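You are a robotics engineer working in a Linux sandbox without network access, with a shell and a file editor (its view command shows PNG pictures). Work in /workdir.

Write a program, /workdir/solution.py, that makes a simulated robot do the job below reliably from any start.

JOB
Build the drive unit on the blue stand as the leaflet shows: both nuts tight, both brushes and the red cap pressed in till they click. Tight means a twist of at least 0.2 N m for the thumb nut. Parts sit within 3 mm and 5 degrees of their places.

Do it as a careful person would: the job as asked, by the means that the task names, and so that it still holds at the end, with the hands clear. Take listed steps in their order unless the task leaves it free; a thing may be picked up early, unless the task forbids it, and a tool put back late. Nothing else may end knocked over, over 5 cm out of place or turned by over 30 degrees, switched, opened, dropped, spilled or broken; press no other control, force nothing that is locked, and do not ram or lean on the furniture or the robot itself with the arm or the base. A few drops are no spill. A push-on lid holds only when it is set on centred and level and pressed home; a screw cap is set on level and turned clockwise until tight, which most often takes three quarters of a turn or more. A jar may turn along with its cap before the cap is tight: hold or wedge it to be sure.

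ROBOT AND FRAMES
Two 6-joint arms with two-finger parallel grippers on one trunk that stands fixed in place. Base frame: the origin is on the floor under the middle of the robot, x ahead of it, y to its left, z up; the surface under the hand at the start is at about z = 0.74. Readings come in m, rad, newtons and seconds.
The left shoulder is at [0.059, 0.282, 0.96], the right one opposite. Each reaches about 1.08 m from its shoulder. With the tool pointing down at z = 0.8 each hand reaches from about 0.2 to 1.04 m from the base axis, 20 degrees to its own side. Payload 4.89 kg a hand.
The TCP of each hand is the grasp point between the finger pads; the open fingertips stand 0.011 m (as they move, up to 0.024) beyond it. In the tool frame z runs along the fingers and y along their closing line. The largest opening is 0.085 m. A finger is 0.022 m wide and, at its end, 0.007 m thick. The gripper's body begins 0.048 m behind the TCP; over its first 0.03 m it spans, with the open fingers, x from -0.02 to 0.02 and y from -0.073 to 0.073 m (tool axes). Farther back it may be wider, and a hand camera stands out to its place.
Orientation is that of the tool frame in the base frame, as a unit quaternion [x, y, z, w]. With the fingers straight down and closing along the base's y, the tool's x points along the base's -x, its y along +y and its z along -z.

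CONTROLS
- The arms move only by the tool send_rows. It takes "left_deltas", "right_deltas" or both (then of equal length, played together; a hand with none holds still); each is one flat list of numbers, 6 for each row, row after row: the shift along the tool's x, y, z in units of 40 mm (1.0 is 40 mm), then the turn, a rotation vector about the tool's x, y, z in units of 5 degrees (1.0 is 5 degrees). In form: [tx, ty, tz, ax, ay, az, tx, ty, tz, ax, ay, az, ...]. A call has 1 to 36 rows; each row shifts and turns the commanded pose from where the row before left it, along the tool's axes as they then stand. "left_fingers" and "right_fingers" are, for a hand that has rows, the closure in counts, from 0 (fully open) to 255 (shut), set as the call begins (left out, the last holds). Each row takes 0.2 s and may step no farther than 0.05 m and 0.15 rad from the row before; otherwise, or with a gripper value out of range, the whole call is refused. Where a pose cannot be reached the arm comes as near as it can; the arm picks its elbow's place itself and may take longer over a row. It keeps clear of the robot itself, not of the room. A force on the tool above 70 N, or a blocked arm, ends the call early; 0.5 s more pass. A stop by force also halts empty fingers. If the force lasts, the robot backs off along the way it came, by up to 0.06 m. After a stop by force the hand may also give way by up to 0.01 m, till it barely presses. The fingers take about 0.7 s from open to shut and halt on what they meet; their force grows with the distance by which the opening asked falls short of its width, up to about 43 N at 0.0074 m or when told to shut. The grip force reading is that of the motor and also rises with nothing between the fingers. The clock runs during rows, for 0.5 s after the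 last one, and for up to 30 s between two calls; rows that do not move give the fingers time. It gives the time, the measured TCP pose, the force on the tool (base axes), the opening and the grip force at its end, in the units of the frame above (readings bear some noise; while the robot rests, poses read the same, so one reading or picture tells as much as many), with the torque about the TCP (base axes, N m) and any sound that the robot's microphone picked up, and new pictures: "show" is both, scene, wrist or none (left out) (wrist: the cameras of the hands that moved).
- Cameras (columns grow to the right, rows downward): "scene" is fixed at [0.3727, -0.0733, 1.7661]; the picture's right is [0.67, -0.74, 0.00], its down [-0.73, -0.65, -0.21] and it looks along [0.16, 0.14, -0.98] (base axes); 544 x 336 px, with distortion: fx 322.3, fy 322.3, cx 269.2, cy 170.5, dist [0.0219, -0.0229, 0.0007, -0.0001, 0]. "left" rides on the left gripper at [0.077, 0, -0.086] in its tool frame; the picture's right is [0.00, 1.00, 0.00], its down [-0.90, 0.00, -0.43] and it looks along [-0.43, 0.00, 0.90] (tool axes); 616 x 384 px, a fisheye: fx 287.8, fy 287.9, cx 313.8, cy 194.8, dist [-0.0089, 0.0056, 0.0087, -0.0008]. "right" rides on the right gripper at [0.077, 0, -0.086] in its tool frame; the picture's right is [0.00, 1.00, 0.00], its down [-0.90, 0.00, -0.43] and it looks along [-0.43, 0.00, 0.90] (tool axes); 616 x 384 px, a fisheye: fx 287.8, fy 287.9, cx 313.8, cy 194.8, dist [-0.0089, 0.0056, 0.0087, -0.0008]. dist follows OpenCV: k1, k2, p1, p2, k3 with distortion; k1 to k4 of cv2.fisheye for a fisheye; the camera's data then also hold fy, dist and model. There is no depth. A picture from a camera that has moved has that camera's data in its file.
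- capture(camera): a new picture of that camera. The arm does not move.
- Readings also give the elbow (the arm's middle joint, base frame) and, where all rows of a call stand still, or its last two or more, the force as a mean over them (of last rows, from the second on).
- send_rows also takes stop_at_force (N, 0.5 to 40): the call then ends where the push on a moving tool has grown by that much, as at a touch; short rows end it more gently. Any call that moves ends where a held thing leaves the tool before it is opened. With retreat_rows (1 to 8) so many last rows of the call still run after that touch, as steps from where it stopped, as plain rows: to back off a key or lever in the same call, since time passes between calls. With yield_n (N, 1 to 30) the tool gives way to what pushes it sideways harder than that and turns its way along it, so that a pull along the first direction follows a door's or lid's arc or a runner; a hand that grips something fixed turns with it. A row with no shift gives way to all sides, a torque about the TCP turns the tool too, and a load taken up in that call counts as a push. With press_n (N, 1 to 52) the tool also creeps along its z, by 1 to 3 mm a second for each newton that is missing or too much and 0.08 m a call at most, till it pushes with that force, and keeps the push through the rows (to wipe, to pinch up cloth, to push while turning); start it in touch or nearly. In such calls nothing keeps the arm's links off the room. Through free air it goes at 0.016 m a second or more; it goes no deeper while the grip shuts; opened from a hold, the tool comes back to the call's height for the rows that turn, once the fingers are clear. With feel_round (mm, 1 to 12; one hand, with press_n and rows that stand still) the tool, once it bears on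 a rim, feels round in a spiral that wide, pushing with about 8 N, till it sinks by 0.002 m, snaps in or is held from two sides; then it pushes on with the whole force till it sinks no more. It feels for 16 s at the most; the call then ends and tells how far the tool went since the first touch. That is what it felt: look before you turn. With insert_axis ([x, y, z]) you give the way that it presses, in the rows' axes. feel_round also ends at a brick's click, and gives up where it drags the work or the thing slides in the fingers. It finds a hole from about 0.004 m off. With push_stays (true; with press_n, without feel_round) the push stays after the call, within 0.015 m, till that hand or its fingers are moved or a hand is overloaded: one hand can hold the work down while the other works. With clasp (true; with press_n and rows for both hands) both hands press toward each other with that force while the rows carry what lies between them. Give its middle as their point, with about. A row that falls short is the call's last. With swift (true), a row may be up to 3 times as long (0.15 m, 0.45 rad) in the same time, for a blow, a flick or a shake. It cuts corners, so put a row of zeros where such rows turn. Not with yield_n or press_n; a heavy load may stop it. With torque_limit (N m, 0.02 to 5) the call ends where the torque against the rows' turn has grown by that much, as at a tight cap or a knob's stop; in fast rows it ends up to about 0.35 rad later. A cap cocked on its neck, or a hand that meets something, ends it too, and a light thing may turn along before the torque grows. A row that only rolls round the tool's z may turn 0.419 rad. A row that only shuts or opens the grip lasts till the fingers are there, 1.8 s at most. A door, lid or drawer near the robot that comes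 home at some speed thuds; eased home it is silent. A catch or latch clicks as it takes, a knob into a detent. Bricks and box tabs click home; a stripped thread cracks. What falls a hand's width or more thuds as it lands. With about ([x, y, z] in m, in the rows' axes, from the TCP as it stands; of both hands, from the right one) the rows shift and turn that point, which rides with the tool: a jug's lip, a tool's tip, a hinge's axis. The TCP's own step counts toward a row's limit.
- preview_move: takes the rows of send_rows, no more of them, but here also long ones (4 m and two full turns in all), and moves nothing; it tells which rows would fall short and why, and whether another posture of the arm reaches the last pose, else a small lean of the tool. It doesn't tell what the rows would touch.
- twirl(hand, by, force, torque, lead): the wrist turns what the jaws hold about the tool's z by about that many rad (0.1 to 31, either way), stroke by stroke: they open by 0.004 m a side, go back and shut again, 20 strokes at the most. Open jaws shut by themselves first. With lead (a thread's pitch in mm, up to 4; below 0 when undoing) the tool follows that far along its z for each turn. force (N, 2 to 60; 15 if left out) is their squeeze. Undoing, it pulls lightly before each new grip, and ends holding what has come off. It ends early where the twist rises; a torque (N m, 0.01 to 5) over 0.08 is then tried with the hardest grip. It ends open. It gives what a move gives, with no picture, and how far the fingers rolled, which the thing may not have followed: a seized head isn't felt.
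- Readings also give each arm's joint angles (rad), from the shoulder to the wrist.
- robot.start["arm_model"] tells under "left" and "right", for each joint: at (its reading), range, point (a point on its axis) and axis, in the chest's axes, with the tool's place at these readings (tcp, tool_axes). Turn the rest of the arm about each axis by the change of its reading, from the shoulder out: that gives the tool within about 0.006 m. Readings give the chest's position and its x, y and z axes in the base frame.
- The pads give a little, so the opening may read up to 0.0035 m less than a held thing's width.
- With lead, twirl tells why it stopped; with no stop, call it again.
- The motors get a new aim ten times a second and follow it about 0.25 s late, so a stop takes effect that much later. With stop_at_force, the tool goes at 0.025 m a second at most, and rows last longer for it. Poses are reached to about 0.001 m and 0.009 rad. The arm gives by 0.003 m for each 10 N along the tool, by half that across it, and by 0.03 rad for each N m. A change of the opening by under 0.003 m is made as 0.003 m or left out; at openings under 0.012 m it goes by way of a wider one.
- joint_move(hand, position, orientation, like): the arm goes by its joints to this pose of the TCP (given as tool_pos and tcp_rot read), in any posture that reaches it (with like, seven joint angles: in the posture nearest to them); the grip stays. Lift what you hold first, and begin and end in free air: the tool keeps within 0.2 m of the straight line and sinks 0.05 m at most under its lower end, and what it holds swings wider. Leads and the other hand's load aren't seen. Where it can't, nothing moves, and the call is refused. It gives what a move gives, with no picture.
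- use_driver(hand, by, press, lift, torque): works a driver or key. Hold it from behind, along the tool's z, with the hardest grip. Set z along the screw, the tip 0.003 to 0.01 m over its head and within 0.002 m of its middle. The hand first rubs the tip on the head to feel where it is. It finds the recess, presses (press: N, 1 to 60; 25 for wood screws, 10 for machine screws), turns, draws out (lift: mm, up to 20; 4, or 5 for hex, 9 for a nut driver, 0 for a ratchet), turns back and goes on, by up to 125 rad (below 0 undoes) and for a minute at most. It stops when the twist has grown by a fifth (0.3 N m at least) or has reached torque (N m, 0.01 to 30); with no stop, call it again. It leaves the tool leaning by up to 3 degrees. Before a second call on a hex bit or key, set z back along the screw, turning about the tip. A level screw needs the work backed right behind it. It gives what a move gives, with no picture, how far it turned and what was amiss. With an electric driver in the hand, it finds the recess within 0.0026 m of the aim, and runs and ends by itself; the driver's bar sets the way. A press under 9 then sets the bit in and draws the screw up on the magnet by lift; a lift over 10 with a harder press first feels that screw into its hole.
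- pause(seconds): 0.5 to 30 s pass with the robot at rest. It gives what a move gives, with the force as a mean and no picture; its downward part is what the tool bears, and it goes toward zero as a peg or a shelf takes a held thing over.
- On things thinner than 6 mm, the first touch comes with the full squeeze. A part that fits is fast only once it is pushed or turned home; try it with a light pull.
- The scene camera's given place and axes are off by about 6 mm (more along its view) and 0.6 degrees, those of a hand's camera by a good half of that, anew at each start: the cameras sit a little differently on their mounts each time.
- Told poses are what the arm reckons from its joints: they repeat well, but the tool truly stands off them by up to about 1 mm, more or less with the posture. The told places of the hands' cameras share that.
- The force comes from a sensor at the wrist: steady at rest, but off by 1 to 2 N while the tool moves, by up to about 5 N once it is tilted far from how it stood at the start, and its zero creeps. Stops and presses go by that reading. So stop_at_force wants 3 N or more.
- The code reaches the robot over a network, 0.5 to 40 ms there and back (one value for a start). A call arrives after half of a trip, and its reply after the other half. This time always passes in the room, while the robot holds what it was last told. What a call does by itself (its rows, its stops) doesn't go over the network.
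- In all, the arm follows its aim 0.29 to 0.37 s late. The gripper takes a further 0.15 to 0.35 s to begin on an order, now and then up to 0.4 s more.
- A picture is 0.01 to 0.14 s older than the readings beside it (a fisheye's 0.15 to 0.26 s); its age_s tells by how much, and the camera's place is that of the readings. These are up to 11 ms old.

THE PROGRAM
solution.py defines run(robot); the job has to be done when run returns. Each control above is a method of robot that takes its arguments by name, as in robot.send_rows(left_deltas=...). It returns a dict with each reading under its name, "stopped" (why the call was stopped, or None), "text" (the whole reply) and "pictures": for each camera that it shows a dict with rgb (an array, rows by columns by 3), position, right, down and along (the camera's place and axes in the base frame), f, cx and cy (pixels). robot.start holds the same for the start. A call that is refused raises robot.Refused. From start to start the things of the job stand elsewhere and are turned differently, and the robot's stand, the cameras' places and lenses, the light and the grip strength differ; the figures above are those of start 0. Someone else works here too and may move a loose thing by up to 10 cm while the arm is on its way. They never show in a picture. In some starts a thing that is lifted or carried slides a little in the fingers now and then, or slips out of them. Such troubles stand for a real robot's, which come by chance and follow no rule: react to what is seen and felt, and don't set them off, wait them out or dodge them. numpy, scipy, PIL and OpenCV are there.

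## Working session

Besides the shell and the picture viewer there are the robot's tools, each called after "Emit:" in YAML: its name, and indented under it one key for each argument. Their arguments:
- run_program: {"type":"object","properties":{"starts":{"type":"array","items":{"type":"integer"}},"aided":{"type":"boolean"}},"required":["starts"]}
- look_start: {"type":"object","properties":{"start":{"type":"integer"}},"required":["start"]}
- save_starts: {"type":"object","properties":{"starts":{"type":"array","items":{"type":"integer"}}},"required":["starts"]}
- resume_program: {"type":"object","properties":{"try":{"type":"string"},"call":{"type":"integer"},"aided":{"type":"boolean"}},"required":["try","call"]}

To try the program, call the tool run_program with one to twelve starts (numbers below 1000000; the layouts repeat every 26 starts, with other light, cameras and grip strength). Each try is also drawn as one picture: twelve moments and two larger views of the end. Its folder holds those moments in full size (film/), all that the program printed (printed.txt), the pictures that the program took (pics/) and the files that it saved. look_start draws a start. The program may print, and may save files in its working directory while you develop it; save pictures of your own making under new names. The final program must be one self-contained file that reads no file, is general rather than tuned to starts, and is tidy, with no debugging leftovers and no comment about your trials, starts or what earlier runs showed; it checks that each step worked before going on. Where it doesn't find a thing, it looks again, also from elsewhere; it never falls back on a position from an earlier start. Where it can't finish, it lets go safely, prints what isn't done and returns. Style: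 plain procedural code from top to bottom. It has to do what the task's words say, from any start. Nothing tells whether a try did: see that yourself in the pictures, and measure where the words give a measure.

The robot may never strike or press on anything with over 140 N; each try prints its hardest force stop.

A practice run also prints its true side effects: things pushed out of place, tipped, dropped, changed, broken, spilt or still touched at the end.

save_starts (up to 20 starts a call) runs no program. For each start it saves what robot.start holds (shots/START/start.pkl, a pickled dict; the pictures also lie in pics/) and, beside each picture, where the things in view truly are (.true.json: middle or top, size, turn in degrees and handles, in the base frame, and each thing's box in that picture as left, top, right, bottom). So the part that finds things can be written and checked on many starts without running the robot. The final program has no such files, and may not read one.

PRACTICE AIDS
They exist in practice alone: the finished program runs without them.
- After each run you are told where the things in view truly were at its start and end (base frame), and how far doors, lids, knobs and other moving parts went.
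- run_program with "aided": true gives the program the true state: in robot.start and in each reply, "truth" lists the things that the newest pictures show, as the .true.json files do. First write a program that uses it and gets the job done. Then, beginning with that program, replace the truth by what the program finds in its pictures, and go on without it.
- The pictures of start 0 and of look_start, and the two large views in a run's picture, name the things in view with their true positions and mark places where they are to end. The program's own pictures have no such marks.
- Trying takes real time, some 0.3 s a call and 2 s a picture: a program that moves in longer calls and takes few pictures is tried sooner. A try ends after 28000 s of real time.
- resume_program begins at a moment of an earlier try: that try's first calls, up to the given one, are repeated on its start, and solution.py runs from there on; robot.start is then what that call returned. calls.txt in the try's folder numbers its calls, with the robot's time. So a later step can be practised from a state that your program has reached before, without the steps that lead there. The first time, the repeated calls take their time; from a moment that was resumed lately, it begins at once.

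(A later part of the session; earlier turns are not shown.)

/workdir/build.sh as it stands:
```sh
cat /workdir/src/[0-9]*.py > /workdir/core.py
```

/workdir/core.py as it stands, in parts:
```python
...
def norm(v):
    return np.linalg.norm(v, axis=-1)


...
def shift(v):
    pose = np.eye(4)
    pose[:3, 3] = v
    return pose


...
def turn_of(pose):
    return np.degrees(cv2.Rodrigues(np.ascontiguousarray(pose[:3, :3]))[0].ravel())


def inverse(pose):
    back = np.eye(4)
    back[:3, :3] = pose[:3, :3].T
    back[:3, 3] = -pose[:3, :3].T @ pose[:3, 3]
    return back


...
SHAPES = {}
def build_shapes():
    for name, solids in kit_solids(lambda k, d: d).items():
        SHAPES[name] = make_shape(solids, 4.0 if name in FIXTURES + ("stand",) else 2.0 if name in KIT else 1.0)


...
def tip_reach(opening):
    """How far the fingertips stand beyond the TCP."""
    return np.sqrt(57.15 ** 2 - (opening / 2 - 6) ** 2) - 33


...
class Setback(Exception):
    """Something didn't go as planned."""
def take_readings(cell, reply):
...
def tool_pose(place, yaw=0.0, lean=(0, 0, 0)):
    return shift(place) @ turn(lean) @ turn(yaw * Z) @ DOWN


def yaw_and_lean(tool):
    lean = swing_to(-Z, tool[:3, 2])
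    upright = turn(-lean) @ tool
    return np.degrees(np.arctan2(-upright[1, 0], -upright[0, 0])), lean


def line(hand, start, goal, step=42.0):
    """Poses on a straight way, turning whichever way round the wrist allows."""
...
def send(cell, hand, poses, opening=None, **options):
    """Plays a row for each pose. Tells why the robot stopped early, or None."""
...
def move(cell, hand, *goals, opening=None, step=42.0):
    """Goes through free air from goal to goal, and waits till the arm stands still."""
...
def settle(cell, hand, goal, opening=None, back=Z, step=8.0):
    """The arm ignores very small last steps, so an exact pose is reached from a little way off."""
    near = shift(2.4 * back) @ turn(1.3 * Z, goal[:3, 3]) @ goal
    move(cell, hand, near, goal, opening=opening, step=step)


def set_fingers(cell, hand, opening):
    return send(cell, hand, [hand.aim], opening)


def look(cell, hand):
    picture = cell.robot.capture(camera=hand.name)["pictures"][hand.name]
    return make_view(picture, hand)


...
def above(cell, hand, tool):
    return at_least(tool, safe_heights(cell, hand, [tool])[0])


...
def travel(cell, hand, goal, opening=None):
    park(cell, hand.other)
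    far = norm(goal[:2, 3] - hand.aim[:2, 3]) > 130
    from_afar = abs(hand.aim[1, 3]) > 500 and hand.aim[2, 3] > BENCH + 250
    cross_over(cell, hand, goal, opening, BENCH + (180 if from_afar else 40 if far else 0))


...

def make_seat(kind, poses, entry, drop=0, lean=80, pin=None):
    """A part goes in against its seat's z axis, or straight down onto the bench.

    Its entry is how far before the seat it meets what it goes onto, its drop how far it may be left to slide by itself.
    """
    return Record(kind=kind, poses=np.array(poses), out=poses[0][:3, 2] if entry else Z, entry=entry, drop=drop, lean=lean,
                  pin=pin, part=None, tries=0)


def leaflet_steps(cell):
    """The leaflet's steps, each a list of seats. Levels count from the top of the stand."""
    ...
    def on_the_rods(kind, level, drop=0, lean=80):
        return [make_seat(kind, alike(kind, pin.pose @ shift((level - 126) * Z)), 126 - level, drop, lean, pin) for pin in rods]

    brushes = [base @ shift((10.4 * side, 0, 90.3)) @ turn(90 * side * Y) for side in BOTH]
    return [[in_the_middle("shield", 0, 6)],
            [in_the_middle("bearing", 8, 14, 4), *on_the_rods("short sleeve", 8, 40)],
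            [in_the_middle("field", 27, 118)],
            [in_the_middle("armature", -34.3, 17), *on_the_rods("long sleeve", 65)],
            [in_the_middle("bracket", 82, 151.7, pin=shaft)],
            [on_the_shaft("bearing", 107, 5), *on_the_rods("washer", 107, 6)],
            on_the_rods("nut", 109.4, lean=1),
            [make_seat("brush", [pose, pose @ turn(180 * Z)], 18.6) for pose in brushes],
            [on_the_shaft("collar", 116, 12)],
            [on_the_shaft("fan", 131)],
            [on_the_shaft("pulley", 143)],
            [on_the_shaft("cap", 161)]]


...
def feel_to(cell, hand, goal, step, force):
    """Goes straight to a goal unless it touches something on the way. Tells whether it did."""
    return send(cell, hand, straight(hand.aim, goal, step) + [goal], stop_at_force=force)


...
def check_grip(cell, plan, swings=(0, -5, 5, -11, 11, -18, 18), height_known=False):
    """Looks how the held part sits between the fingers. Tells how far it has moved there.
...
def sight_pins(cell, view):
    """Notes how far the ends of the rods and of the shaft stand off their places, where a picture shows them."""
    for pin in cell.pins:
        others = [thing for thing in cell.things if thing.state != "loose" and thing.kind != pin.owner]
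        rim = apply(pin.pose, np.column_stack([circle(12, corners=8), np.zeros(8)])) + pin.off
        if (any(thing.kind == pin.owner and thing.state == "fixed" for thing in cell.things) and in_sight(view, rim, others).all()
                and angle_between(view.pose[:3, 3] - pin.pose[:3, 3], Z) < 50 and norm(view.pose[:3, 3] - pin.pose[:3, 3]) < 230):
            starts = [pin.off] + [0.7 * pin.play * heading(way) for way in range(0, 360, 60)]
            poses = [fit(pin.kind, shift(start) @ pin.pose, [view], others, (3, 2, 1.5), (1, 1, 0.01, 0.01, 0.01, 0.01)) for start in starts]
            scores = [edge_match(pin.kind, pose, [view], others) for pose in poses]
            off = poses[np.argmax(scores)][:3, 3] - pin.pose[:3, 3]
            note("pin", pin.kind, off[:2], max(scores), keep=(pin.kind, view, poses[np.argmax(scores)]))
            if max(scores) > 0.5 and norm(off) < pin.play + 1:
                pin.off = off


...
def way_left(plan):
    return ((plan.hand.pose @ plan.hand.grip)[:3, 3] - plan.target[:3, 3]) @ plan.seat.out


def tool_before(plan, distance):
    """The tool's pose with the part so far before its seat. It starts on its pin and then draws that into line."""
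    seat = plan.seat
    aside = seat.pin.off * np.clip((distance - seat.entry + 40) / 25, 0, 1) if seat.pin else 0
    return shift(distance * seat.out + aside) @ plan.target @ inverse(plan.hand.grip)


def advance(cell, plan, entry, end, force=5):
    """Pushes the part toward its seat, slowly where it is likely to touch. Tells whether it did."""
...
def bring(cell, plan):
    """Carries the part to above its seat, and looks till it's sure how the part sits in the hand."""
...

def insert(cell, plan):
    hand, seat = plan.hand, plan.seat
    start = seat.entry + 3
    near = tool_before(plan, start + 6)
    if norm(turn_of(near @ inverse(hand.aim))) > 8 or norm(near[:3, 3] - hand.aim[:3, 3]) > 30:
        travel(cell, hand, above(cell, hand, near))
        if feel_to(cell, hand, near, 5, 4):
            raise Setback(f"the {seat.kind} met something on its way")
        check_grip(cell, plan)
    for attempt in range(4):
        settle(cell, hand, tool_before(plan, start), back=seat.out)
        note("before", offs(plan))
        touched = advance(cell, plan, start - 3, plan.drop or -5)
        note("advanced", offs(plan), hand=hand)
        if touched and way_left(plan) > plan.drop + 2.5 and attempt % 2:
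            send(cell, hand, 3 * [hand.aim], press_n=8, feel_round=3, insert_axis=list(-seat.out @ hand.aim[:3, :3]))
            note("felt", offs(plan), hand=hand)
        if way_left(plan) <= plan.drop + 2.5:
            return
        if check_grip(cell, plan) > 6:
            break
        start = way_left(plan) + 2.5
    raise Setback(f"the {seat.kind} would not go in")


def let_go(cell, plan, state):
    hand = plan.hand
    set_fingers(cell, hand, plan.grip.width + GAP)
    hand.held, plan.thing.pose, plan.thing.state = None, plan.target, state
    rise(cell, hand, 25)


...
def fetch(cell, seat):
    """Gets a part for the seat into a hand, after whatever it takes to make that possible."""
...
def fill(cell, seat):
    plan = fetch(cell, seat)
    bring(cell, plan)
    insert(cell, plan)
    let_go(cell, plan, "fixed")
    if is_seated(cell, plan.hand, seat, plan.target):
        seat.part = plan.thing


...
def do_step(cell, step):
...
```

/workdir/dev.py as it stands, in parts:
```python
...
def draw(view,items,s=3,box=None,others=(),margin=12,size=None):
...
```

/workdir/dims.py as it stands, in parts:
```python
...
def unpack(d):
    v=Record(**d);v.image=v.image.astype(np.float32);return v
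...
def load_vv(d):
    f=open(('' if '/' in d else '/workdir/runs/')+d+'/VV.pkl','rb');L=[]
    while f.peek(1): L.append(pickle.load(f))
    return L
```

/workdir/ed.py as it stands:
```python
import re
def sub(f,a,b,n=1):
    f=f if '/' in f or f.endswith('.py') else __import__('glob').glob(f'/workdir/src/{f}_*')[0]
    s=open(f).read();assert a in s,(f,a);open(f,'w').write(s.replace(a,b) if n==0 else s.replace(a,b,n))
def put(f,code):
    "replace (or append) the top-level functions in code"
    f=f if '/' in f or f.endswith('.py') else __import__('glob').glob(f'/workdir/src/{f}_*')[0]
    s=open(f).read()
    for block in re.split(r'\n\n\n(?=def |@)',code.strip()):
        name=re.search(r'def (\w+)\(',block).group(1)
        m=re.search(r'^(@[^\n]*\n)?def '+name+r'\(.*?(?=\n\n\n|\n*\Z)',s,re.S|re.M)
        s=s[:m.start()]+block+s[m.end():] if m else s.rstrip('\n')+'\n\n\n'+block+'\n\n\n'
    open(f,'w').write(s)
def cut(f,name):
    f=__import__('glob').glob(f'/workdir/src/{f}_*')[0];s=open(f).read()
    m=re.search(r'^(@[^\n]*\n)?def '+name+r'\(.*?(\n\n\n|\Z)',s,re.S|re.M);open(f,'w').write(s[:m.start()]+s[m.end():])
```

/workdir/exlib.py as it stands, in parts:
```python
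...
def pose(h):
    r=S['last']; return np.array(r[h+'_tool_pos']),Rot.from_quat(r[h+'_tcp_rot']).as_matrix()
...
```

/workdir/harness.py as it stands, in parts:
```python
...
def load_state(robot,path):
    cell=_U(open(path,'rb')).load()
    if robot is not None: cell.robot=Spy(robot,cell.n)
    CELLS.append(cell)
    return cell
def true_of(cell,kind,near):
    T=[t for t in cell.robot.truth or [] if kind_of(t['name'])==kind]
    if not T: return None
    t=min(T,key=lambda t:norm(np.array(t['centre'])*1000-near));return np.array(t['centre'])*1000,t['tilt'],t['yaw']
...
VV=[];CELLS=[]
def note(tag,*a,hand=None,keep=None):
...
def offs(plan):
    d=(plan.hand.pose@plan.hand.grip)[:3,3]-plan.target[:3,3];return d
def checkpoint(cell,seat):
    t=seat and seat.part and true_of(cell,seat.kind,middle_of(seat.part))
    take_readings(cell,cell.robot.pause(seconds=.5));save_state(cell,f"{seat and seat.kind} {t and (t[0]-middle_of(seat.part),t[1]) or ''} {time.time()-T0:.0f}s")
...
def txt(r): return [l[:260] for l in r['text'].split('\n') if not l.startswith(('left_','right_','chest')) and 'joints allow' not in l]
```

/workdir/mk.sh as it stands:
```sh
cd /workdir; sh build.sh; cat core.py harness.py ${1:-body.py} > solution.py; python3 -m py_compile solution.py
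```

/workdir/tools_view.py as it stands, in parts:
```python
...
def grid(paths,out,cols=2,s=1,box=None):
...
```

Emit:
resume_program:
  try: "019_start20"
  call: 347
  aided: true

```text
start 20: the program ran to its end; ended at 1074 s after 77 calls; force stops 0; side effects: mb bracket is still touched; picture: runs/021_start20/film.png
truly, at the start (base frame, m): end shield middle [0.653, 0.159, 0.803], turned -3.0 degrees; field stack middle [0.719, 0.3, 0.763], turned -50.0 degrees; motor armature middle [0.703, -0.194, 0.76], turned 84.0 degrees; brush bracket middle [0.743, -0.087, 0.757], turned 173.0 degrees; ball bearing middle [0.587, -0.136, 0.759], turned -98.0 degrees; short sleeve middle [0.535, -0.07, 0.753], turned -72.0 degrees; long sleeve middle [0.547, 0.338, 0.757], turned 141.0 degrees; thick washer middle [0.507, 0.281, 0.758], turned -90.0 degrees; ball bearing middle [0.579, -0.19, 0.759], turned -98.0 degrees; short sleeve middle [0.456, 0.081, 0.753], turned 70.0 degrees; long sleeve middle [0.637, 0.247, 0.757], turned 122.0 degrees; thick washer middle [0.507, 0.227, 0.758], turned -90.0 degrees; shaft collar middle [0.406, 0.123, 0.747], turned 47.0 degrees; cooling fan middle [0.716, 0.015, 0.746], turned 131.0 degrees; belt pulley middle [0.421, -0.084, 0.749], turned -159.0 degrees; thumb nut middle [0.42, 0.263, 0.747], turned 86.0 degrees
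truly, at the end (base frame, m): end shield middle [0.615, 0.0, 0.843], turned -91.0 degrees; field stack middle [0.615, 0.0, 0.83], turned -91.0 degrees; motor armature middle [0.615, 0.0, 0.848], turned 101.0 degrees; brush bracket middle [0.615, 0.0, 0.878], turned 88.0 degrees; ball bearing middle [0.615, 0.001, 0.892], turned -103.0 degrees; short sleeve middle [0.576, 0.001, 0.801], turned -125.0 degrees; long sleeve middle [0.654, -0.001, 0.862], turned 150.0 degrees; thick washer middle [0.576, 0.001, 0.889], turned -92.0 degrees; ball bearing middle [0.579, -0.189, 0.759], turned -93.0 degrees; short sleeve middle [0.654, 0.0, 0.801], turned 12.0 degrees; long sleeve middle [0.576, 0.001, 0.862], turned 121.0 degrees; shaft collar middle [0.406, 0.123, 0.747], turned 47.0 degrees; cooling fan middle [0.716, 0.015, 0.746], turned 131.0 degrees; belt pulley middle [0.421, -0.084, 0.749], turned -159.0 degrees; thumb nut middle [0.654, -0.001, 0.898], turned 51.0 degrees; thumb nut middle [0.778, 0.087, 0.747], turned -19.0 degrees
Tz0.01 o37.7 ['fingers rolled: 1.606', 'strokes: 2']
   13 [-0.09  0.15 -0.79] 2.79 -45 F[ 0.2  0.3 -0.1] Tz0.01 o37.7 ['fingers rolled: 1.606', 'strokes: 2']
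   14 [-0.09  0.25 -0.53] 2.79 -45 F[-0.3 -0.4 -0.3] Tz0.00 o37.7 ['fingers rolled: 1.606', 'strokes: 2']
   15 [ 0.01  0.15 -0.48] 2.59 -45 F[ 0.1 -0.4 -0.1] Tz-0.01 o37.7 ['fingers rolled: 1.606', 'strokes: 2']
   15 (array([654.,   0., 900.]), 0, 59.0) 384
   16 [-0.09  0.25  0.17] 2.99 -45 F[-0.4 -0.2 -0.7] Tz0.00 o37.7 ['fingers rolled: 1.606', 'strokes: 2']
   17 [-0.09  0.25  0.03] 2.59 -45 F[-0.4  0.  -0.1] Tz-0.01 o37.2 ['fingers rolled: 1.606', 'strokes: 2']
   18 [-0.19  0.35  0.58] 2.89 -45 F[-0.3  0.4 -0.6] Tz0.00 o37.7 ['fingers rolled: 1.606', 'strokes: 2']
   19 [-0.49  0.75  0.44] 2.49 -45 F[ 0.1 -0.2 -0.5] Tz0.00 o37.7 ['fingers rolled: 1.606', 'strokes: 2']
   20 [-0.59  0.65  0.69] 2.49 -45 F[-0.4 -0.5 -0.5] Tz0.00 o37.7 ['fingers rolled: 1.606', 'strokes: 2']
   20 (array([654.,   1., 898.]), 0, -40.0) 395
   21 [-0.19  0.75  1.45] 2.99 -45 F[-0.8 -0.2 -0.2] Tz0.00 o37.7 ['fingers rolled: 1.606', 'strokes: 2']
== state 399: None  844s
   22 [-0.49  0.35  1.5 ] 2.79 -45 F[-0.1 -0.3 -0.2] Tz-0.01 o37.7 ['fingers rolled: 1.606', 'strokes: 2']
   23 [-0.79 -0.15  1.26] 2.29 -45 F[-0.6 -0.5 -0.4] Tz-0.01 o37.7 ['fingers rolled: 1.606', 'strokes: 2']
   24 [ 0.81 -1.55  0.81] 1.59 -45 F[-0.6  0.3  0. ] Tz0.00 o37.7 ['fingers rolled: 1.606', 'strokes: 2']
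   25 [ 0.11 -1.25  2.17] 2.69 -45 F[-0.2 -0.3 -0.2] Tz-0.01 o37.7 ['fingers rolled: 1.606', 'strokes: 2']
   25 (array([654.,  -1., 898.]), 0, 60.0) 407
   26 [ 1.31 -2.35  0.02] 0.29 -45 F[-0.1  0.3 -0.1] Tz-0.01 o37.7 ['fingers rolled: 1.606', 'strokes: 2']
   27 [ 0.81 -1.35  0.28] 0.29 -45 F[ 1.8 -0.3  0.3] Tz0.04 o37.2 ['fingers rolled: 1.606', 'strokes: 2']
   28 [ 0.91 -1.95  0.93] 0.69 -45 F[-0.7  0.  -0.2] Tz0.00 o37.2 ['fingers rolled: 1.606', 'strokes: 2']
   29 [ 1.41 -2.45  0.09] -0.41 -45 F[0.  0.4 0. ] Tz0.00 o37.2 ['fingers rolled: 1.606', 'strokes: 2']
   30 [ 0.91 -1.25  0.84] 0.09 -44 F[ 0.8  0.5 -0.2] Tz0.03 o37.2 ['fingers rolled: 1.606', 'strokes: 2']
   30 (array([654.,  -1., 898.]), 0, 53.0) 418
   31 [ 1.11 -2.15 -0.71] -1.71 -45 F[-0.4 -0.1  0.2] Tz0.01 o37.2 ['fingers rolled: 1.606', 'strokes: 2']
   32 [ 0.81 -1.65  0.35] -0.91 -45 F[ 1.9 -0.7  0.1] Tz0.05 o36.0 ['fingers rolled: 1.606', 'strokes: 2']
   33 [ 0.61 -1.85 -0.5 ] -2.01 -45 F[ 0.1 -0.1 -0.2] Tz0.02 o37.2 ['fingers rolled: 1.606', 'strokes: 2']
```

```bash
cd /workdir; cat > body.py <<'E'
def run(robot):
    build_shapes();cell=load_state(robot,'/workdir/runs/021_start20/state_399.pkl')
    plan=cell.plan;hand=plan.hand;seat=plan.seat
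    def st(tag):
        take_readings(cell,cell.robot.send_rows(left_deltas=[0]*18,show='scene'))
        note(tag,offs(plan),round(yaw_and_lean(hand.pose)[0],1),true_of(cell,'nut',plan.target[:3,3]),true_of(cell,'shield',plan.target[:3,3])[1:],hand.torque,hand=hand)
    place=tool_before(plan,1.8)[:3,3]
    for k in range(6):
        move(cell,hand,tool_pose(place,48),opening=35)
        s=send(cell,hand,[hand.aim]+[tool_pose(place,y) for y in np.linspace(48,-48,13)[1:]],0,torque_limit=0.15)
        print(txt(cell.reply));st(k)
        if s: break
        set_fingers(cell,hand,35)
    set_fingers(cell,hand,35)
    move(cell,hand,tool_pose(place,48));st('open')
    set_fingers(cell,hand,0);st('shut')
    for y in range(44,-40,-4):
        send(cell,hand,[tool_pose(place,y+2),tool_pose(place,y)]);st(y)
        if abs(hand.torque[2])>0.55: break
    set_fingers(cell,hand,35);st('open')
    let_go(cell,plan,'fixed');seat.part=plan.thing;checkpoint(cell,seat)
E
sh mk.sh
```

```text
(no output)
```

Emit:
resume_program:
  try: "021_start20"
  call: 399
  aided: true

```text
start 20: the program ran to its end; ended at 1007 s after 59 calls; force stops 0; side effects: none; picture: runs/022_start20/film.png
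truly, at the start (base frame, m): end shield middle [0.653, 0.159, 0.803], turned -3.0 degrees; field stack middle [0.719, 0.3, 0.763], turned -50.0 degrees; motor armature middle [0.703, -0.194, 0.76], turned 84.0 degrees; brush bracket middle [0.743, -0.087, 0.757], turned 173.0 degrees; ball bearing middle [0.587, -0.136, 0.759], turned -98.0 degrees; short sleeve middle [0.535, -0.07, 0.753], turned -72.0 degrees; long sleeve middle [0.547, 0.338, 0.757], turned 141.0 degrees; thick washer middle [0.507, 0.281, 0.758], turned -90.0 degrees; ball bearing middle [0.579, -0.19, 0.759], turned -98.0 degrees; short sleeve middle [0.456, 0.081, 0.753], turned 70.0 degrees; long sleeve middle [0.637, 0.247, 0.757], turned 122.0 degrees; thick washer middle [0.507, 0.227, 0.758], turned -90.0 degrees; shaft collar middle [0.406, 0.123, 0.747], turned 47.0 degrees; cooling fan middle [0.716, 0.015, 0.746], turned 131.0 degrees; belt pulley middle [0.421, -0.084, 0.749], turned -159.0 degrees; thumb nut middle [0.42, 0.263, 0.747], turned 86.0 degrees
truly, at the end (base frame, m): end shield middle [0.615, 0.0, 0.843], turned -91.0 degrees; field stack middle [0.615, 0.0, 0.83], turned -91.0 degrees; motor armature middle [0.615, 0.0, 0.848], turned 101.0 degrees; brush bracket middle [0.615, 0.0, 0.878], turned 89.0 degrees; ball bearing middle [0.615, 0.0, 0.892], turned -101.0 degrees; short sleeve middle [0.576, 0.001, 0.801], turned -125.0 degrees; long sleeve middle [0.654, -0.001, 0.862], turned 150.0 degrees; thick washer middle [0.576, 0.001, 0.889], turned -91.0 degrees; ball bearing middle [0.579, -0.189, 0.759], turned -93.0 degrees; short sleeve middle [0.655, 0.0, 0.801], turned 12.0 degrees; long sleeve middle [0.576, 0.001, 0.862], turned 121.0 degrees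; thick washer middle [0.654, -0.001, 0.889], turned -92.0 degrees; shaft collar middle [0.406, 0.123, 0.747], turned 47.0 degrees; cooling fan middle [0.716, 0.015, 0.746], turned 131.0 degrees; belt pulley middle [0.421, -0.084, 0.749], turned -159.0 degrees; thumb nut middle [0.654, -0.001, 0.898], turned 61.0 degrees
, -91.0) [ 0.01 -0.02  0.09] F[-0.3 -0.2  2.2] Tz0.09 o24.7 
   28 [ 0.59 -0.22  2.59] 28.40 (array([654.,  -1., 898.]), 0, 67.0) (0, -91.0) [-0.07 -0.02  0.1 ] F[-0.1  0.2  2.7] Tz0.10 o24.7 
   24 [ 0.51 -0.07  1.99] 24.30 (array([654.,  -1., 898.]), 0, 67.0) (0, -91.0) [-0.06 -0.02  0.1 ] F[-0.1 -0.1 -0.3] Tz0.10 o24.7 
   20 [ 0.57 -0.18  1.79] 20.40 (array([654.,  -1., 898.]), 0, 66.0) (0, -91.0) [-0.07 -0.02  0.11] F[-0.2  0.3  0. ] Tz0.11 o24.7 
   16 [ 0.68 -0.18  1.69] 16.30 (array([654.,  -1., 898.]), 0, 66.0) (0, -91.0) [-0.04 -0.05  0.09] F[-0.2 -0.1  0.1] Tz0.09 o24.7 
   12 [ 0.79 -0.27  1.59] 12.40 (array([654.,  -1., 898.]), 0, 65.0) (0, -91.0) [-0.08  0.08  0.13] F[0.5 0.3 0.6] Tz0.13 o24.7 
   8 [ 0.8  -0.28  1.59] 8.30 (array([654.,  -1., 898.]), 0, 65.0) (0, -91.0) [-0.04 -0.06  0.1 ] F[-0.2 -0.1 -0.2] Tz0.10 o24.5 
   4 [ 0.96 -0.37  1.59] 4.50 (array([654.,  -1., 898.]), 0, 64.0) (0, -91.0) [ 0.   -0.02  0.12] F[ 1.1 -1.3  0. ] Tz0.12 o24.7 
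   0 [ 0.62 -0.38  1.49] 0.60 (array([654.,  -1., 898.]), 0, 64.0) (0, -91.0) [-0.02 -0.04  0.12] F[-0.3 -1.   0.1] Tz0.12 o24.7 
   -4 [ 1.13 -0.38  1.49] -3.40 (array([654.,  -1., 898.]), 0, 63.0) (0, -91.0) [-0.12 -0.07  0.11] F[-0.1 -1.7 -0.4] Tz0.11 o24.7 
   -8 [ 0.89 -0.18  1.49] -7.70 (array([654.,   0., 898.]), 0, 63.0) (0, -91.0) [-0.01  0.06  0.11] F[ 0.  -1.5  0.1] Tz0.11 o24.7 
   -12 [ 0.75 -0.25  1.49] -11.80 (array([654.,   0., 898.]), 0, 63.0) (0, -91.0) [-0.01 -0.02  0.08] F[ 0.5 -1.7 -0.4] Tz0.08 o24.7 
   -16 [ 1.04 -0.06  1.59] -15.50 (array([654.,   0., 898.]), 0, 63.0) (0, -91.0) [-0.14 -0.05  0.12] F[-1.1 -2.3  0.1] Tz0.12 o24.5 
   -20 [ 0.57 -0.13  1.59] -19.60 (array([654.,   0., 898.]), 0, 62.0) (0, -91.0) [ 0.05 -0.06  0.11] F[ 1.3 -2.3  0.4] Tz0.11 o24.7 
   -24 [0.67 0.05 1.49] -23.50 (array([654.,   0., 898.]), 0, 62.0) (0, -91.0) [-0.11  0.06  0.14] F[-1.1 -2.5  0.1] Tz0.14 o24.7 
   -28 [ 0.69 -0.61  1.19] -27.50 (array([654.,   0., 898.]), 0, 61.0) (0, -91.0) [-0.07 -0.08  0.12] F[-0.6 -1.2 -0.4] Tz0.12 o24.7 
   -32 [ 0.89 -0.57  1.19] -31.60 (array([654.,   0., 898.]), 0, 61.0) (0, -91.0) [-0.06  0.01  0.11] F[-0.2 -1.1 -0.5] Tz0.11 o24.7 
   -36 [ 0.96 -0.27  1.29] -35.60 (array([654.,   1., 898.]), 1, 61.0) (1, -91.0) [-0.16  0.06  0.11] F[-1.2 -1.8 -0.2] Tz0.11 o24.7 
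   open [ 1.01 -0.33  1.19] -35.70 (array([654.,  -1., 898.]), 0, 61.0) (0, -91.0) [ 0.01 -0.05  0.  ] F[-0.5 -0.2 -0.1] Tz0.00 o35.3 
== state 458: nut (array([-0.38, -1.26,  1.1 ]), 0) 1268s
```

```bash
cd /workdir; head -22 runs/022_start20/printed.txt | cut -c1-220; tail -12 runs/022_start20/calls.txt | cut -c1-300
```

```text
['clock: 934.9']
   0 [ 0.59 -0.39  2.69] -48.20 (array([654.,   0., 898.]), 0, 132.0) (0, -90.0) [-0.13  0.02  0.03] F[-1.3 -2.7  2.1] Tz0.03 o24.7 
['clock: 944.3', 'stopped in row 8 (left hand): the torque grew by the amount asked; the commanded pose is now the measured one']
   1 [0.82 0.42 2.49] -1.80 (array([654.,   0., 898.]), 0, 82.0) (0, -89.0) [ 0.08 -0.09 -0.03] F[-1.1  0.8  0. ] Tz-0.03 o24.7 
   open [0.56 0.63 1.79] 48.20 (array([654.,   0., 898.]), 0, 82.0) (0, -89.0) [-0.08 -0.02 -0.01] F[-0.2  0.3 -0.3] Tz-0.01 o35.5 
   shut [0.39 0.95 2.89] 48.20 (array([654.,   0., 898.]), 0, 82.0) (0, -89.0) [-0.01  0.08 -0.03] F[-1.   1.3  1.9] Tz-0.03 o24.5 
   44 [0.33 0.11 2.79] 44.30 (array([654.,   0., 898.]), 0, 79.0) (0, -91.0) [-0.04  0.05  0.07] F[-0.1 -0.2  2.6] Tz0.07 o24.5 
   40 [ 0.36 -0.13  2.79] 40.10 (array([654.,  -1., 898.]), 0, 76.0) (0, -91.0) [-0.05  0.02  0.08] F[0.1 0.2 2.3] Tz0.08 o24.5 
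   36 [ 0.42 -0.24  2.69] 36.40 (array([654.,  -1., 898.]), 0, 73.0) (0, -91.0) [0.04 0.08 0.07] F[ 0.4 -0.4  2.7] Tz0.07 o24.7 
   32 [ 0.49 -0.27  2.69] 32.40 (array([654.,  -1., 898.]), 0, 70.0) (0, -91.0) [ 0.01 -0.02  0.09] F[-0.3 -0.2  2.2] Tz0.09 o24.7 
   28 [ 0.59 -0.22  2.59] 28.40 (array([654.,  -1., 898.]), 0, 67.0) (0, -91.0) [-0.07 -0.02  0.1 ] F[-0.1  0.2  2.7] Tz0.10 o24.7 
   24 [ 0.51 -0.07  1.99] 24.30 (array([654.,  -1., 898.]), 0, 67.0) (0, -91.0) [-0.06 -0.02  0.1 ] F[-0.1 -0.1 -0.3] Tz0.10 o24.7 
   20 [ 0.57 -0.18  1.79] 20.40 (array([654.,  -1., 898.]), 0, 66.0) (0, -91.0) [-0.07 -0.02  0.11] F[-0.2  0.3  0. ] Tz0.11 o24.7 
   16 [ 0.68 -0.18  1.69] 16.30 (array([654.,  -1., 898.]), 0, 66.0) (0, -91.0) [-0.04 -0.05  0.09] F[-0.2 -0.1  0.1] Tz0.09 o24.7 
   12 [ 0.79 -0.27  1.59] 12.40 (array([654.,  -1., 898.]), 0, 65.0) (0, -91.0) [-0.08  0.08  0.13] F[0.5 0.3 0.6] Tz0.13 o24.7 
   8 [ 0.8  -0.28  1.59] 8.30 (array([654.,  -1., 898.]), 0, 65.0) (0, -91.0) [-0.04 -0.06  0.1 ] F[-0.2 -0.1 -0.2] Tz0.10 o24.5 
   4 [ 0.96 -0.37  1.59] 4.50 (array([654.,  -1., 898.]), 0, 64.0) (0, -91.0) [ 0.   -0.02  0.12] F[ 1.1 -1.3  0. ] Tz0.12 o24.7 
   0 [ 0.62 -0.38  1.49] 0.60 (array([654.,  -1., 898.]), 0, 64.0) (0, -91.0) [-0.02 -0.04  0.12] F[-0.3 -1.   0.1] Tz0.12 o24.7 
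   -4 [ 1.13 -0.38  1.49] -3.40 (array([654.,  -1., 898.]), 0, 63.0) (0, -91.0) [-0.12 -0.07  0.11] F[-0.1 -1.7 -0.4] Tz0.11 o24.7 
   -8 [ 0.89 -0.18  1.49] -7.70 (array([654.,   0., 898.]), 0, 63.0) (0, -91.0) [-0.01  0.06  0.11] F[ 0.  -1.5  0.1] Tz0.11 o24.7 
   -12 [ 0.75 -0.25  1.49] -11.80 (array([654.,   0., 898.]), 0, 63.0) (0, -91.0) [-0.01 -0.02  0.08] F[ 0.5 -1.7 -0.4] Tz0.08 o24.7 
   -16 [ 1.04 -0.06  1.59] -15.50 (array([654.,   0., 898.]), 0, 63.0) (0, -91.0) [-0.14 -0.05  0.12] F[-1.1 -2.3  0.1] Tz0.12 o24.5 
447 994.7 s send_rows
448 995.8 s send_rows
449 997.0 s send_rows
450 998.1 s send_rows
451 999.3 s send_rows
452 1000.4 s send_rows
453 1001.6 s send_rows
454 1002.9 s send_rows
455 1004.1 s send_rows
456 1005.0 s send_rows
457 1006.5 s send_rows
458 1007.5 s pause
```

```bash
cd /workdir; cat > body.py <<'E'
def run(robot):
    build_shapes();cell=load_state(robot,'/workdir/runs/021_start20/state_399.pkl')
    plan=cell.plan;hand=plan.hand;seat=plan.seat
    def st(tag):
        t=hand.torque[2];take_readings(cell,cell.robot.send_rows(left_deltas=[0]*6,show='scene'))
        print(tag,offs(plan),round(yaw_and_lean(hand.pose)[0],1),true_of(cell,'nut',plan.target[:3,3])[2],t,hand.torque[2],cell.reply['left_grasp_force'],hand.force)
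    place=tool_before(plan,1.8)[:3,3]
    for lim,n in ((.2,13),(.2,13),(.2,25),(.2,13),(.3,13),(.3,7),(.45,7)):
        move(cell,hand,tool_pose(place,48),opening=35)
        set_fingers(cell,hand,0);print(cell.reply['left_grasp_force'])
        s=send(cell,hand,[tool_pose(place,y) for y in np.linspace(48,-48,n)[1:]],torque_limit=lim)
        print(lim,n,s and s[:60]);st('')
        set_fingers(cell,hand,35)
    for f,t in ((60,0.25),(60,0.25),(60,.4)):
        move(cell,hand,tool_pose(place,45),opening=35)
        r=cell.robot.twirl(hand='left',by=1.5,torque=t,force=f);take_readings(cell,r);hand.aim=hand.pose;print(txt(r));st('tw')
E
sh mk.sh
```

```text
(no output)
```

Emit:
resume_program:
  try: "021_start20"
  call: 399
  aided: true

```text
start 20: the program ran to its end; ended at 1032 s after 44 calls; force stops 0; side effects: none; picture: runs/023_start20/film.png
truly, at the start (base frame, m): end shield middle [0.653, 0.159, 0.803], turned -3.0 degrees; field stack middle [0.719, 0.3, 0.763], turned -50.0 degrees; motor armature middle [0.703, -0.194, 0.76], turned 84.0 degrees; brush bracket middle [0.743, -0.087, 0.757], turned 173.0 degrees; ball bearing middle [0.587, -0.136, 0.759], turned -98.0 degrees; short sleeve middle [0.535, -0.07, 0.753], turned -72.0 degrees; long sleeve middle [0.547, 0.338, 0.757], turned 141.0 degrees; thick washer middle [0.507, 0.281, 0.758], turned -90.0 degrees; ball bearing middle [0.579, -0.19, 0.759], turned -98.0 degrees; short sleeve middle [0.456, 0.081, 0.753], turned 70.0 degrees; long sleeve middle [0.637, 0.247, 0.757], turned 122.0 degrees; thick washer middle [0.507, 0.227, 0.758], turned -90.0 degrees; shaft collar middle [0.406, 0.123, 0.747], turned 47.0 degrees; cooling fan middle [0.716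, 0.015, 0.746], turned 131.0 degrees; belt pulley middle [0.421, -0.084, 0.749], turned -159.0 degrees; thumb nut middle [0.42, 0.263, 0.747], turned 86.0 degrees
truly, at the end (base frame, m): end shield middle [0.615, 0.0, 0.843], turned -91.0 degrees; field stack middle [0.615, 0.0, 0.83], turned -91.0 degrees; motor armature middle [0.615, 0.0, 0.848], turned 101.0 degrees; brush bracket middle [0.615, 0.0, 0.878], turned 89.0 degrees; ball bearing middle [0.615, 0.0, 0.892], turned -100.0 degrees; short sleeve middle [0.576, 0.001, 0.801], turned -125.0 degrees; long sleeve middle [0.654, -0.001, 0.862], turned 150.0 degrees; thick washer middle [0.576, 0.001, 0.889], turned -91.0 degrees; ball bearing middle [0.579, -0.189, 0.759], turned -93.0 degrees; short sleeve middle [0.654, 0.0, 0.801], turned 12.0 degrees; long sleeve middle [0.576, 0.001, 0.862], turned 121.0 degrees; thick washer middle [0.654, -0.001, 0.889], turned -92.0 degrees; shaft collar middle [0.406, 0.123, 0.747], turned 47.0 degrees; cooling fan middle [0.716, 0.015, 0.746], turned 131.0 degrees; belt pulley middle [0.421, -0.084, 0.749], turned -159.0 degrees; thumb nut middle [0.654, -0.001, 0.898], turned 58.0 degrees
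26.8
0.2 13 None
 [ 0.69 -0.35  2.19] -47.6 133.0 0.03 -0.01 26.9 [-0.8 -1.1 -0.5]
27.0
0.2 13 stopped in row 8 (left hand): the torque grew by the amount 
 [ 1.03 -0.04  2.09] -6.2 78.0 -0.08 -0.05 26.4 [ 0.3  1.8 -0.4]
27.0
0.2 25 stopped in row 3 (left hand): the torque grew by the amount 
 [0.41 0.45 2.39] 40.9 77.0 -0.12 -0.06 26.4 [-1.1  1.3 -0.2]
26.2
0.2 13 stopped in row 3 (left hand): the torque grew by the amount 
 [0.34 0.82 2.39] 39.3 76.0 -0.2 -0.08 25.9 [-0.4  1.7  0.4]
26.4
0.3 13 stopped in row 7 (left hand): the torque grew by the amount 
 [ 0.5  -0.17  1.59] 6.9 67.0 -0.11 -0.07 26.9 [1.3 1.7 0.4]
27.1
0.3 7 stopped in row 4 (left hand): the torque grew by the amount 
 [0.31 0.47 1.49] 1.1 64.0 -0.16 -0.08 26.5 [ 0.2  1.5 -0.3]
27.1
0.45 7 None
 [ 0.49 -0.25  1.89] -47.3 60.0 0.27 0.11 26.6 [-1.  -1.7  0.1]
['clock: 1002.0', 'fingers rolled: 0.367', 'strokes: 2', 'stopped: the twist at the wrist rose to the torque asked for']
tw [1.14 0.52 1.49] 22.4 61.0 0.0 -0.01 0.0 [ 0.  -0.2  0.1]
['clock: 1018.8', 'fingers rolled: 0.14', 'strokes: 2', 'stopped: the twist at the wrist rose to the torque asked for']
tw [0.3  0.67 1.49] 19.0 61.0 0.02 0.02 0.0 [-0.3  0.  -0.1]
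['clock: 1030.9', 'fingers rolled: 1.501', 'strokes: 2']
tw [ 1.39 -1.93  2.79] -41.2 58.0 0.0 0.01 0.0 [-0.7 -0.1  0.2]
```

```bash
cd /workdir
python3 - <<'E'
from ed import *
sub('78','on_the_rods("nut", 109.4, lean=1)','on_the_rods("nut", 110 + THREAD, lean=1)')
sub('78','def make_seat','THREAD, PITCH = 6.3, 1.0\n\n\ndef make_seat')
sub('80','starts = [pin.off] + [','starts = [pin.off, np.zeros(3)] + [')
put('85','''
def insert(cell, plan):
    hand, seat = plan.hand, plan.seat
    start, home = seat.entry + 3, max(2.5, plan.drop + 0.8)
    near = tool_before(plan, start + 6)
    if norm(turn_of(near @ inverse(hand.aim))) > 8 or norm(near[:3, 3] - hand.aim[:3, 3]) > 30:
        travel(cell, hand, above(cell, hand, near))
        if feel_to(cell, hand, near, 5, 4):
            raise Setback(f"the {seat.kind} met something on its way")
        check_grip(cell, plan)
    for attempt in range(4):
        settle(cell, hand, tool_before(plan, start), back=seat.out)
        note("before", offs(plan))
        touched = advance(cell, plan, start - 3, plan.drop or -5)
        note("advanced", offs(plan), hand=hand)
        if touched and way_left(plan) > home and attempt % 2:
            send(cell, hand, 3 * [hand.aim], press_n=8, feel_round=3, insert_axis=list(-seat.out @ hand.aim[:3, :3]))
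            note("felt", offs(plan), hand=hand)
        if not touched or way_left(plan) <= home:
            return
        on_the_rim = SHAPES[seat.kind].radius < 30 and abs(way_left(plan) - seat.entry) < 6
        if on_the_rim:
            hand.grip = shift((seat.entry - 0.3 - way_left(plan)) * seat.out @ hand.pose[:3, :3]) @ hand.grip
        if check_grip(cell, plan, height_known=on_the_rim) > 6:
            break
        start = way_left(plan) + 2.5
    raise Setback(f"the {seat.kind} would not go in")
''')
open('src/87_fasten.py','w').write('''# ---------------------------------------------------------------- screwing and pressing

def holds_twist(cell, hand, start, torque):
    move(cell, hand, hand.aim, start, opening=35)
    take_readings(cell, cell.robot.twirl(hand=hand.name, by=1.5, force=60, torque=torque))
    hand.aim = hand.pose
    note("twirl", torque, hand=hand)
    return "torque asked for" in (cell.reply["stopped"] or "")


def screw_down(cell, plan):
    """Turns a nut clockwise till it is tight, in strokes that keep the knuckles off the shaft."""
    hand = plan.hand
    rod = plan.target[:3, 3]
    toward = cell.stand.pose[:3, 3] - rod
    yaw = np.degrees(np.arctan2(toward[1], toward[0]))
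    yaw += 180 * round((yaw_and_lean(hand.aim)[0] - yaw) / 180)
    place, sunk = rod + (tip_reach(25) + 3) * Z, 0.0
    for stroke in range(36):
        start = tool_pose(place - sunk * Z, yaw + 49)
        sunk = min(THREAD, sunk + PITCH * 98 / 360)
        move(cell, hand, hand.aim, start, opening=35)
        stiff = send(cell, hand, [hand.aim] + line(hand, start, tool_pose(place - sunk * Z, yaw - 49)), 0, torque_limit=0.18)
        if stiff or stroke % 6 == 0: note("stroke", stroke, hand.pose[:3, 3] - place + sunk * Z, hand=hand)
        if abs(hand.opening - 25) > 2:
            raise Setback("the nut is not on its rod")
        if stiff and (holds_twist(cell, hand, start, 0.36) or holds_twist(cell, hand, start, 0.25)):
            plan.target = shift(-THREAD * Z) @ plan.target
            return
    raise Setback("the nut does not get tight")


''')
sub('85','''    let_go(cell, plan, "fixed")''','''    if seat.kind == "nut":
        screw_down(cell, plan)
    let_go(cell, plan, "fixed")''')
E
cat >> harness.py <<'E'
def renew_steps(cell):
    old=cell.steps;offs_=[p.off for p in cell.pins];cell.steps=leaflet_steps(cell)
    for a,b in zip(sum(old,[]),sum(cell.steps,[])):
        b.part=a.part
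        if cell.plan and cell.plan.seat is a: cell.plan.seat=b
E
cat > body.py <<'E'
def run(robot):
    build_shapes();cell=load_state(robot,'/workdir/runs/017_start20/state_309.pkl');renew_steps(cell)
    do_step(cell,cell.steps[6])
    seat=cell.steps[7][0]
    plan=fetch(cell,seat);bring(cell,plan);hand=plan.hand
    near=tool_before(plan,seat.entry+8)
    travel(cell,hand,above(cell,hand,near));print(feel_to(cell,hand,near,5,4));check_grip(cell,plan)
    checkpoint(cell,None)
    settle(cell,hand,tool_before(plan,seat.entry+3),back=seat.out);print(yaw_and_lean(hand.pose),seat.out)
    for d in (18,15,12,9,7,5.8,4.6,3.4,2.2,1,-.2):
        send(cell,hand,[tool_before(plan,d)]*3,show='scene');note(d,offs(plan),true_of(cell,'bracket',plan.target[:3,3]),hand=hand)
        if d in (9,4.6,-.2): v=look(cell,hand);note('v',keep=('brush',v,v.tool@hand.grip))
E
cat build.sh; sh mk.sh
```

```text
cat /workdir/src/[0-9]*.py > /workdir/core.py
```

Emit:
resume_program:
  try: "017_start20"
  call: 309
  aided: true

```text
start 20: the program ran to its end; ended at 1137 s after 168 calls; force stops 0; side effects: mb brush0 is still touched; picture: runs/024_start20/film.png
truly, at the start (base frame, m): end shield middle [0.653, 0.159, 0.803], turned -3.0 degrees; field stack middle [0.719, 0.3, 0.763], turned -50.0 degrees; motor armature middle [0.703, -0.194, 0.76], turned 84.0 degrees; brush bracket middle [0.743, -0.087, 0.757], turned 173.0 degrees; ball bearing middle [0.587, -0.136, 0.759], turned -98.0 degrees; short sleeve middle [0.535, -0.07, 0.753], turned -72.0 degrees; long sleeve middle [0.547, 0.338, 0.757], turned 141.0 degrees; thick washer middle [0.507, 0.281, 0.758], turned -90.0 degrees; ball bearing middle [0.579, -0.19, 0.759], turned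 -98.0 degrees; short sleeve middle [0.456, 0.081, 0.753], turned 70.0 degrees; long sleeve middle [0.637, 0.247, 0.757], turned 122.0 degrees; thick washer middle [0.507, 0.227, 0.758], turned -90.0 degrees; shaft collar middle [0.406, 0.123, 0.747], turned 47.0 degrees; cooling fan middle [0.716, 0.015, 0.746], turned 131.0 degrees; belt pulley middle [0.421, -0.084, 0.749], turned -159.0 degrees; thumb nut middle [0.42, 0.263, 0.747], turned 86.0 degrees
truly, at the end (base frame, m): end shield middle [0.615, 0.002, 0.843], turned -90.0 degrees; field stack middle [0.615, 0.001, 0.83], turned -90.0 degrees; motor armature middle [0.615, 0.001, 0.848], turned 101.0 degrees; brush bracket middle [0.615, 0.003, 0.878], turned 90.0 degrees; ball bearing middle [0.615, 0.002, 0.893], turned -102.0 degrees; short sleeve middle [0.576, 0.001, 0.802], turned -124.0 degrees; ball bearing middle [0.579, -0.189, 0.759], turned -93.0 degrees; long sleeve middle [0.575, 0.003, 0.863], turned 122.0 degrees; shaft collar middle [0.406, 0.123, 0.747], turned 47.0 degrees; cooling fan middle [0.716, 0.015, 0.746], turned 131.0 degrees; belt pulley middle [0.421, -0.084, 0.749], turned -159.0 degrees; thumb nut middle [0.654, 0.003, 0.898], turned 62.0 degrees; thumb nut middle [0.576, 0.003, 0.898], turned -38.0 degrees; carbon brush middle [0.615, -0.029, 0.872], turned -77.0 degrees; carbon brush middle [0.513, -0.211, 0.756], turned -100.0 degrees; shaft cap middle [0.442, -0.029, 0.747], turned -26.0 degrees
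-0.51  0.69] F[-0.5 -0.8 -0.4] Tz0.03 o24.7 
   stroke 6 [-0.29  0.19  0.42] F[ 0.1  0.3 -0.1] Tz0.02 o24.7 
   stroke 12 [-0.29 -0.01  1.16] F[-0.6  0.7  2.4] Tz0.03 o24.7 
   stroke 18 [-0.19  0.19  1.39] F[-0.9  0.1  2.3] Tz0.04 o24.7 
   stroke 22 [-0.49 -0.31  1.38] F[-0.6 -1.2  0.4] Tz-0.13 o24.5 ['stopped in row 4 (left hand): the torque grew by the amount asked; the commanded pose is now the measured one']
   twirl 0.36 F[ 0.1  0.  -0.1] Tz0.00 o37.7 ['fingers rolled: 1.501', 'strokes: 2']
   twirl 0.25 F[-0.6  0.   0.1] Tz0.01 o37.7 ['fingers rolled: 0.017', 'strokes: 2', 'stopped: the twist at the wrist rose to the torque asked for']
   after [-0.19  0.25  0.68] 0.71 0.93 #12
   pin rod's end [-0.92  0.54] 0.82 #13
== state 445: nut (array([77.62, -0.11,  0.5 ]), 0) 1407s
   PLAN brush right -90 13.70 [2.17 0.13 0.65] True
   closely [-0.57 -0.31  0.  ] 0.76 0.74 #14
   grasp  F[-0.2 -1.2  0. ] Tz0.02 o13.9 
   inhand [-0.03  0.45 -0.68] [0.05 1.91 0.63] 0 0.71 #15
   pin rod's end [-0.21  0.75] 0.64 #16
   pin rod's end [0.63 0.64] 0.68 #17
   pin shaft's end [0.08 0.22] 0.76 #18
None
   inhand [-0.    0.17  0.05] [ 0.05 -0.16  0.24] 0 0.42 #19
   pin rod's end [0.16 0.18] 0.59 #20
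   pin rod's end [0.47 0.29] 0.66 #21
   pin shaft's end [ 0.2  -0.25] 0.60 #22
== state 462: None  1462s
(np.float64(-89.02753486746694), array([-1.78,  0.15,  0.  ])) [ 0. -1. -0.]
   18 [  0.5  -17.76   0.24] (array([615.,   1., 878.]), 0, 90.0) F[ 0.4 -1.3  0.7] Tz0.00 o13.9 
   15 [  0.3  -14.56   0.24] (array([615.,   1., 878.]), 0, 90.0) F[ 1.2 -3.1  1.9] Tz-0.04 o13.9 
   12 [  0.2  -11.46   0.24] (array([615.,   1., 878.]), 0, 90.0) F[ 1.5 -2.3  0.5] Tz-0.05 o13.9 
   9 [  0.23 -10.55   1.09] (array([615.,   2., 878.]), 1, 90.0) F[-0.8 -7.1  3.6] Tz0.02 o13.9 
   v  #23
   7 [ 0.53 -8.85  2.19] (array([615.,   4., 878.]), 2, 90.0) F[-0.2 -7.6  4.5] Tz0.00 o13.9 
   5.8 [ 0.43 -7.55  2.89] (array([615.,   5., 879.]), 3, 90.0) F[-1.2 -8.3  6.5] Tz0.03 o13.9 
   4.6 [ 0.45 -7.19  3.04] (array([615.,   5., 879.]), 3, 90.0) F[ -1.5 -10.9   7.6] Tz0.04 o13.9 
   v  #24
   3.4 [ 0.6  -7.15  3.04] (array([615.,   6., 879.]), 3, 90.0) F[ -2.4 -13.3   8.3] Tz0.07 o13.9 
   2.2 [ 0.53 -6.99  3.1 ] (array([615.,   6., 879.]), 3, 90.0) F[ -0.8 -14.5   8.1] Tz0.03 o13.9 
   1 [ 0.45 -6.62  1.74] (array([615.,   6., 879.]), 3, 90.0) F[ -1.4 -16.5   7.9] Tz0.05 o13.9 
   -0.2 [-0.07 -0.62  0.79] (array([615.,   3., 878.]), 1, 90.0) F[ 0.8 -5.1  2.1] Tz-0.02 o13.9 
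   v  #25
```

```bash
cd /workdir; head -40 runs/024_start20/printed.txt | grep -v pin | cut -c1-200; python3 - <<'E'
from dims import *
build_shapes();VV=load_vv('024_start20')
grid([draw(unpack(VV[i][2]),[('brush',VV[i][3])],size=500,box=[200,110,430,340]) for i in (14,19,23,24,25)],'view/a.png',cols=3)
E
```

```text
   PLAN nut left 0 25 [1. 0. 0.] True
   closely [-0.24  0.34  0.  ] 0.80 0.51 #0
   grasp  F[-0.3  0.  -0.1] Tz0.00 o24.7 
   inhand [ 0.02  0.16 -0.06] [ 0.07 -0.46 -0.05] 0 0.52 #1
   before [ 0.75  1.2  13.16]
   advanced [-0.3   0.3  -0.14] F[-0.3 -0.1  0.5] Tz0.00 o24.7 ['stopped in row 8 ( FORCE']
   stroke 0 [-0.49 -0.05  0.09] F[-0.8 -0.1 -0.1] Tz0.02 o24.7 
   stroke 6 [ 0.01 -0.35  1.33] F[-0.6 -0.5  0. ] Tz0.02 o24.5 
   stroke 12 [ 0.11 -0.45  1.16] F[ 0.3  0.4 -0.2] Tz0.03 o24.5 
   stroke 18 [-0.19 -0.25  0.79] F[-0.5 -0.6 -0.1] Tz0.02 o24.7 
   stroke 22 [ 0.11 -0.05  0.98] F[0.1 1.4 0.7] Tz-0.16 o24.7 ['stopped in row 4 (left hand): the torque grew by the amount asked; the commanded pose is now the measured one']
   twirl 0.36 F[-0.4 -0.6 -0.6] Tz0.00 o37.7 ['fingers rolled: 1.501', 'strokes: 2']
   twirl 0.25 F[-0.3 -0.3 -0.6] Tz0.00 o36.7 ['fingers rolled: 0.017', 'strokes: 2', 'stopped: the twist at the wrist rose to the torque asked for']
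   after [-0.02 -0.12  0.72] 0.68 0.73 #5
== state 377: nut (array([-0.38, -0.26,  0.5 ]), 0) 735s
   PLAN nut left 0 25 [1. 0. 0.] True
   closely [-0.29  0.54  0.  ] 0.74 0.57 #9
   grasp  F[ 0.2 -0.8  0.9] Tz0.01 o24.7 
   inhand [ 0.03  0.11 -0.14] [ 0.1  -0.73  0.11] 0 0.43 #10
   before [-0.21 -0.   12.55]
   advanced [-0.47  0.25  0.15] F[0.  0.4 0.1] Tz0.02 o24.5 ['stopped in row 8 ( FORCE']
   stroke 0 [-0.09 -0.51  0.69] F[-0.5 -0.8 -0.4] Tz0.03 o24.7 
   stroke 6 [-0.29  0.19  0.42] F[ 0.1  0.3 -0.1] Tz0.02 o24.7 
   stroke 12 [-0.29 -0.01  1.16] F[-0.6  0.7  2.4] Tz0.03 o24.7 
   stroke 18 [-0.19  0.19  1.39] F[-0.9  0.1  2.3] Tz0.04 o24.7 
   stroke 22 [-0.49 -0.31  1.38] F[-0.6 -1.2  0.4] Tz-0.13 o24.5 ['stopped in row 4 (left hand): the torque grew by the amount asked; the commanded pose is now the measured one']
   twirl 0.36 F[ 0.1  0.  -0.1] Tz0.00 o37.7 ['fingers rolled: 1.501', 'strokes: 2']
   twirl 0.25 F[-0.6  0.   0.1] Tz0.01 o37.7 ['fingers rolled: 0.017', 'strokes: 2', 'stopped: the twist at the wrist rose to the torque asked for']
   after [-0.19  0.25  0.68] 0.71 0.93 #12
== state 445: nut (array([77.62, -0.11,  0.5 ]), 0) 1407s
   PLAN brush right -90 13.70 [2.17 0.13 0.65] True
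   closely [-0.57 -0.31  0.  ] 0.76 0.74 #14
```

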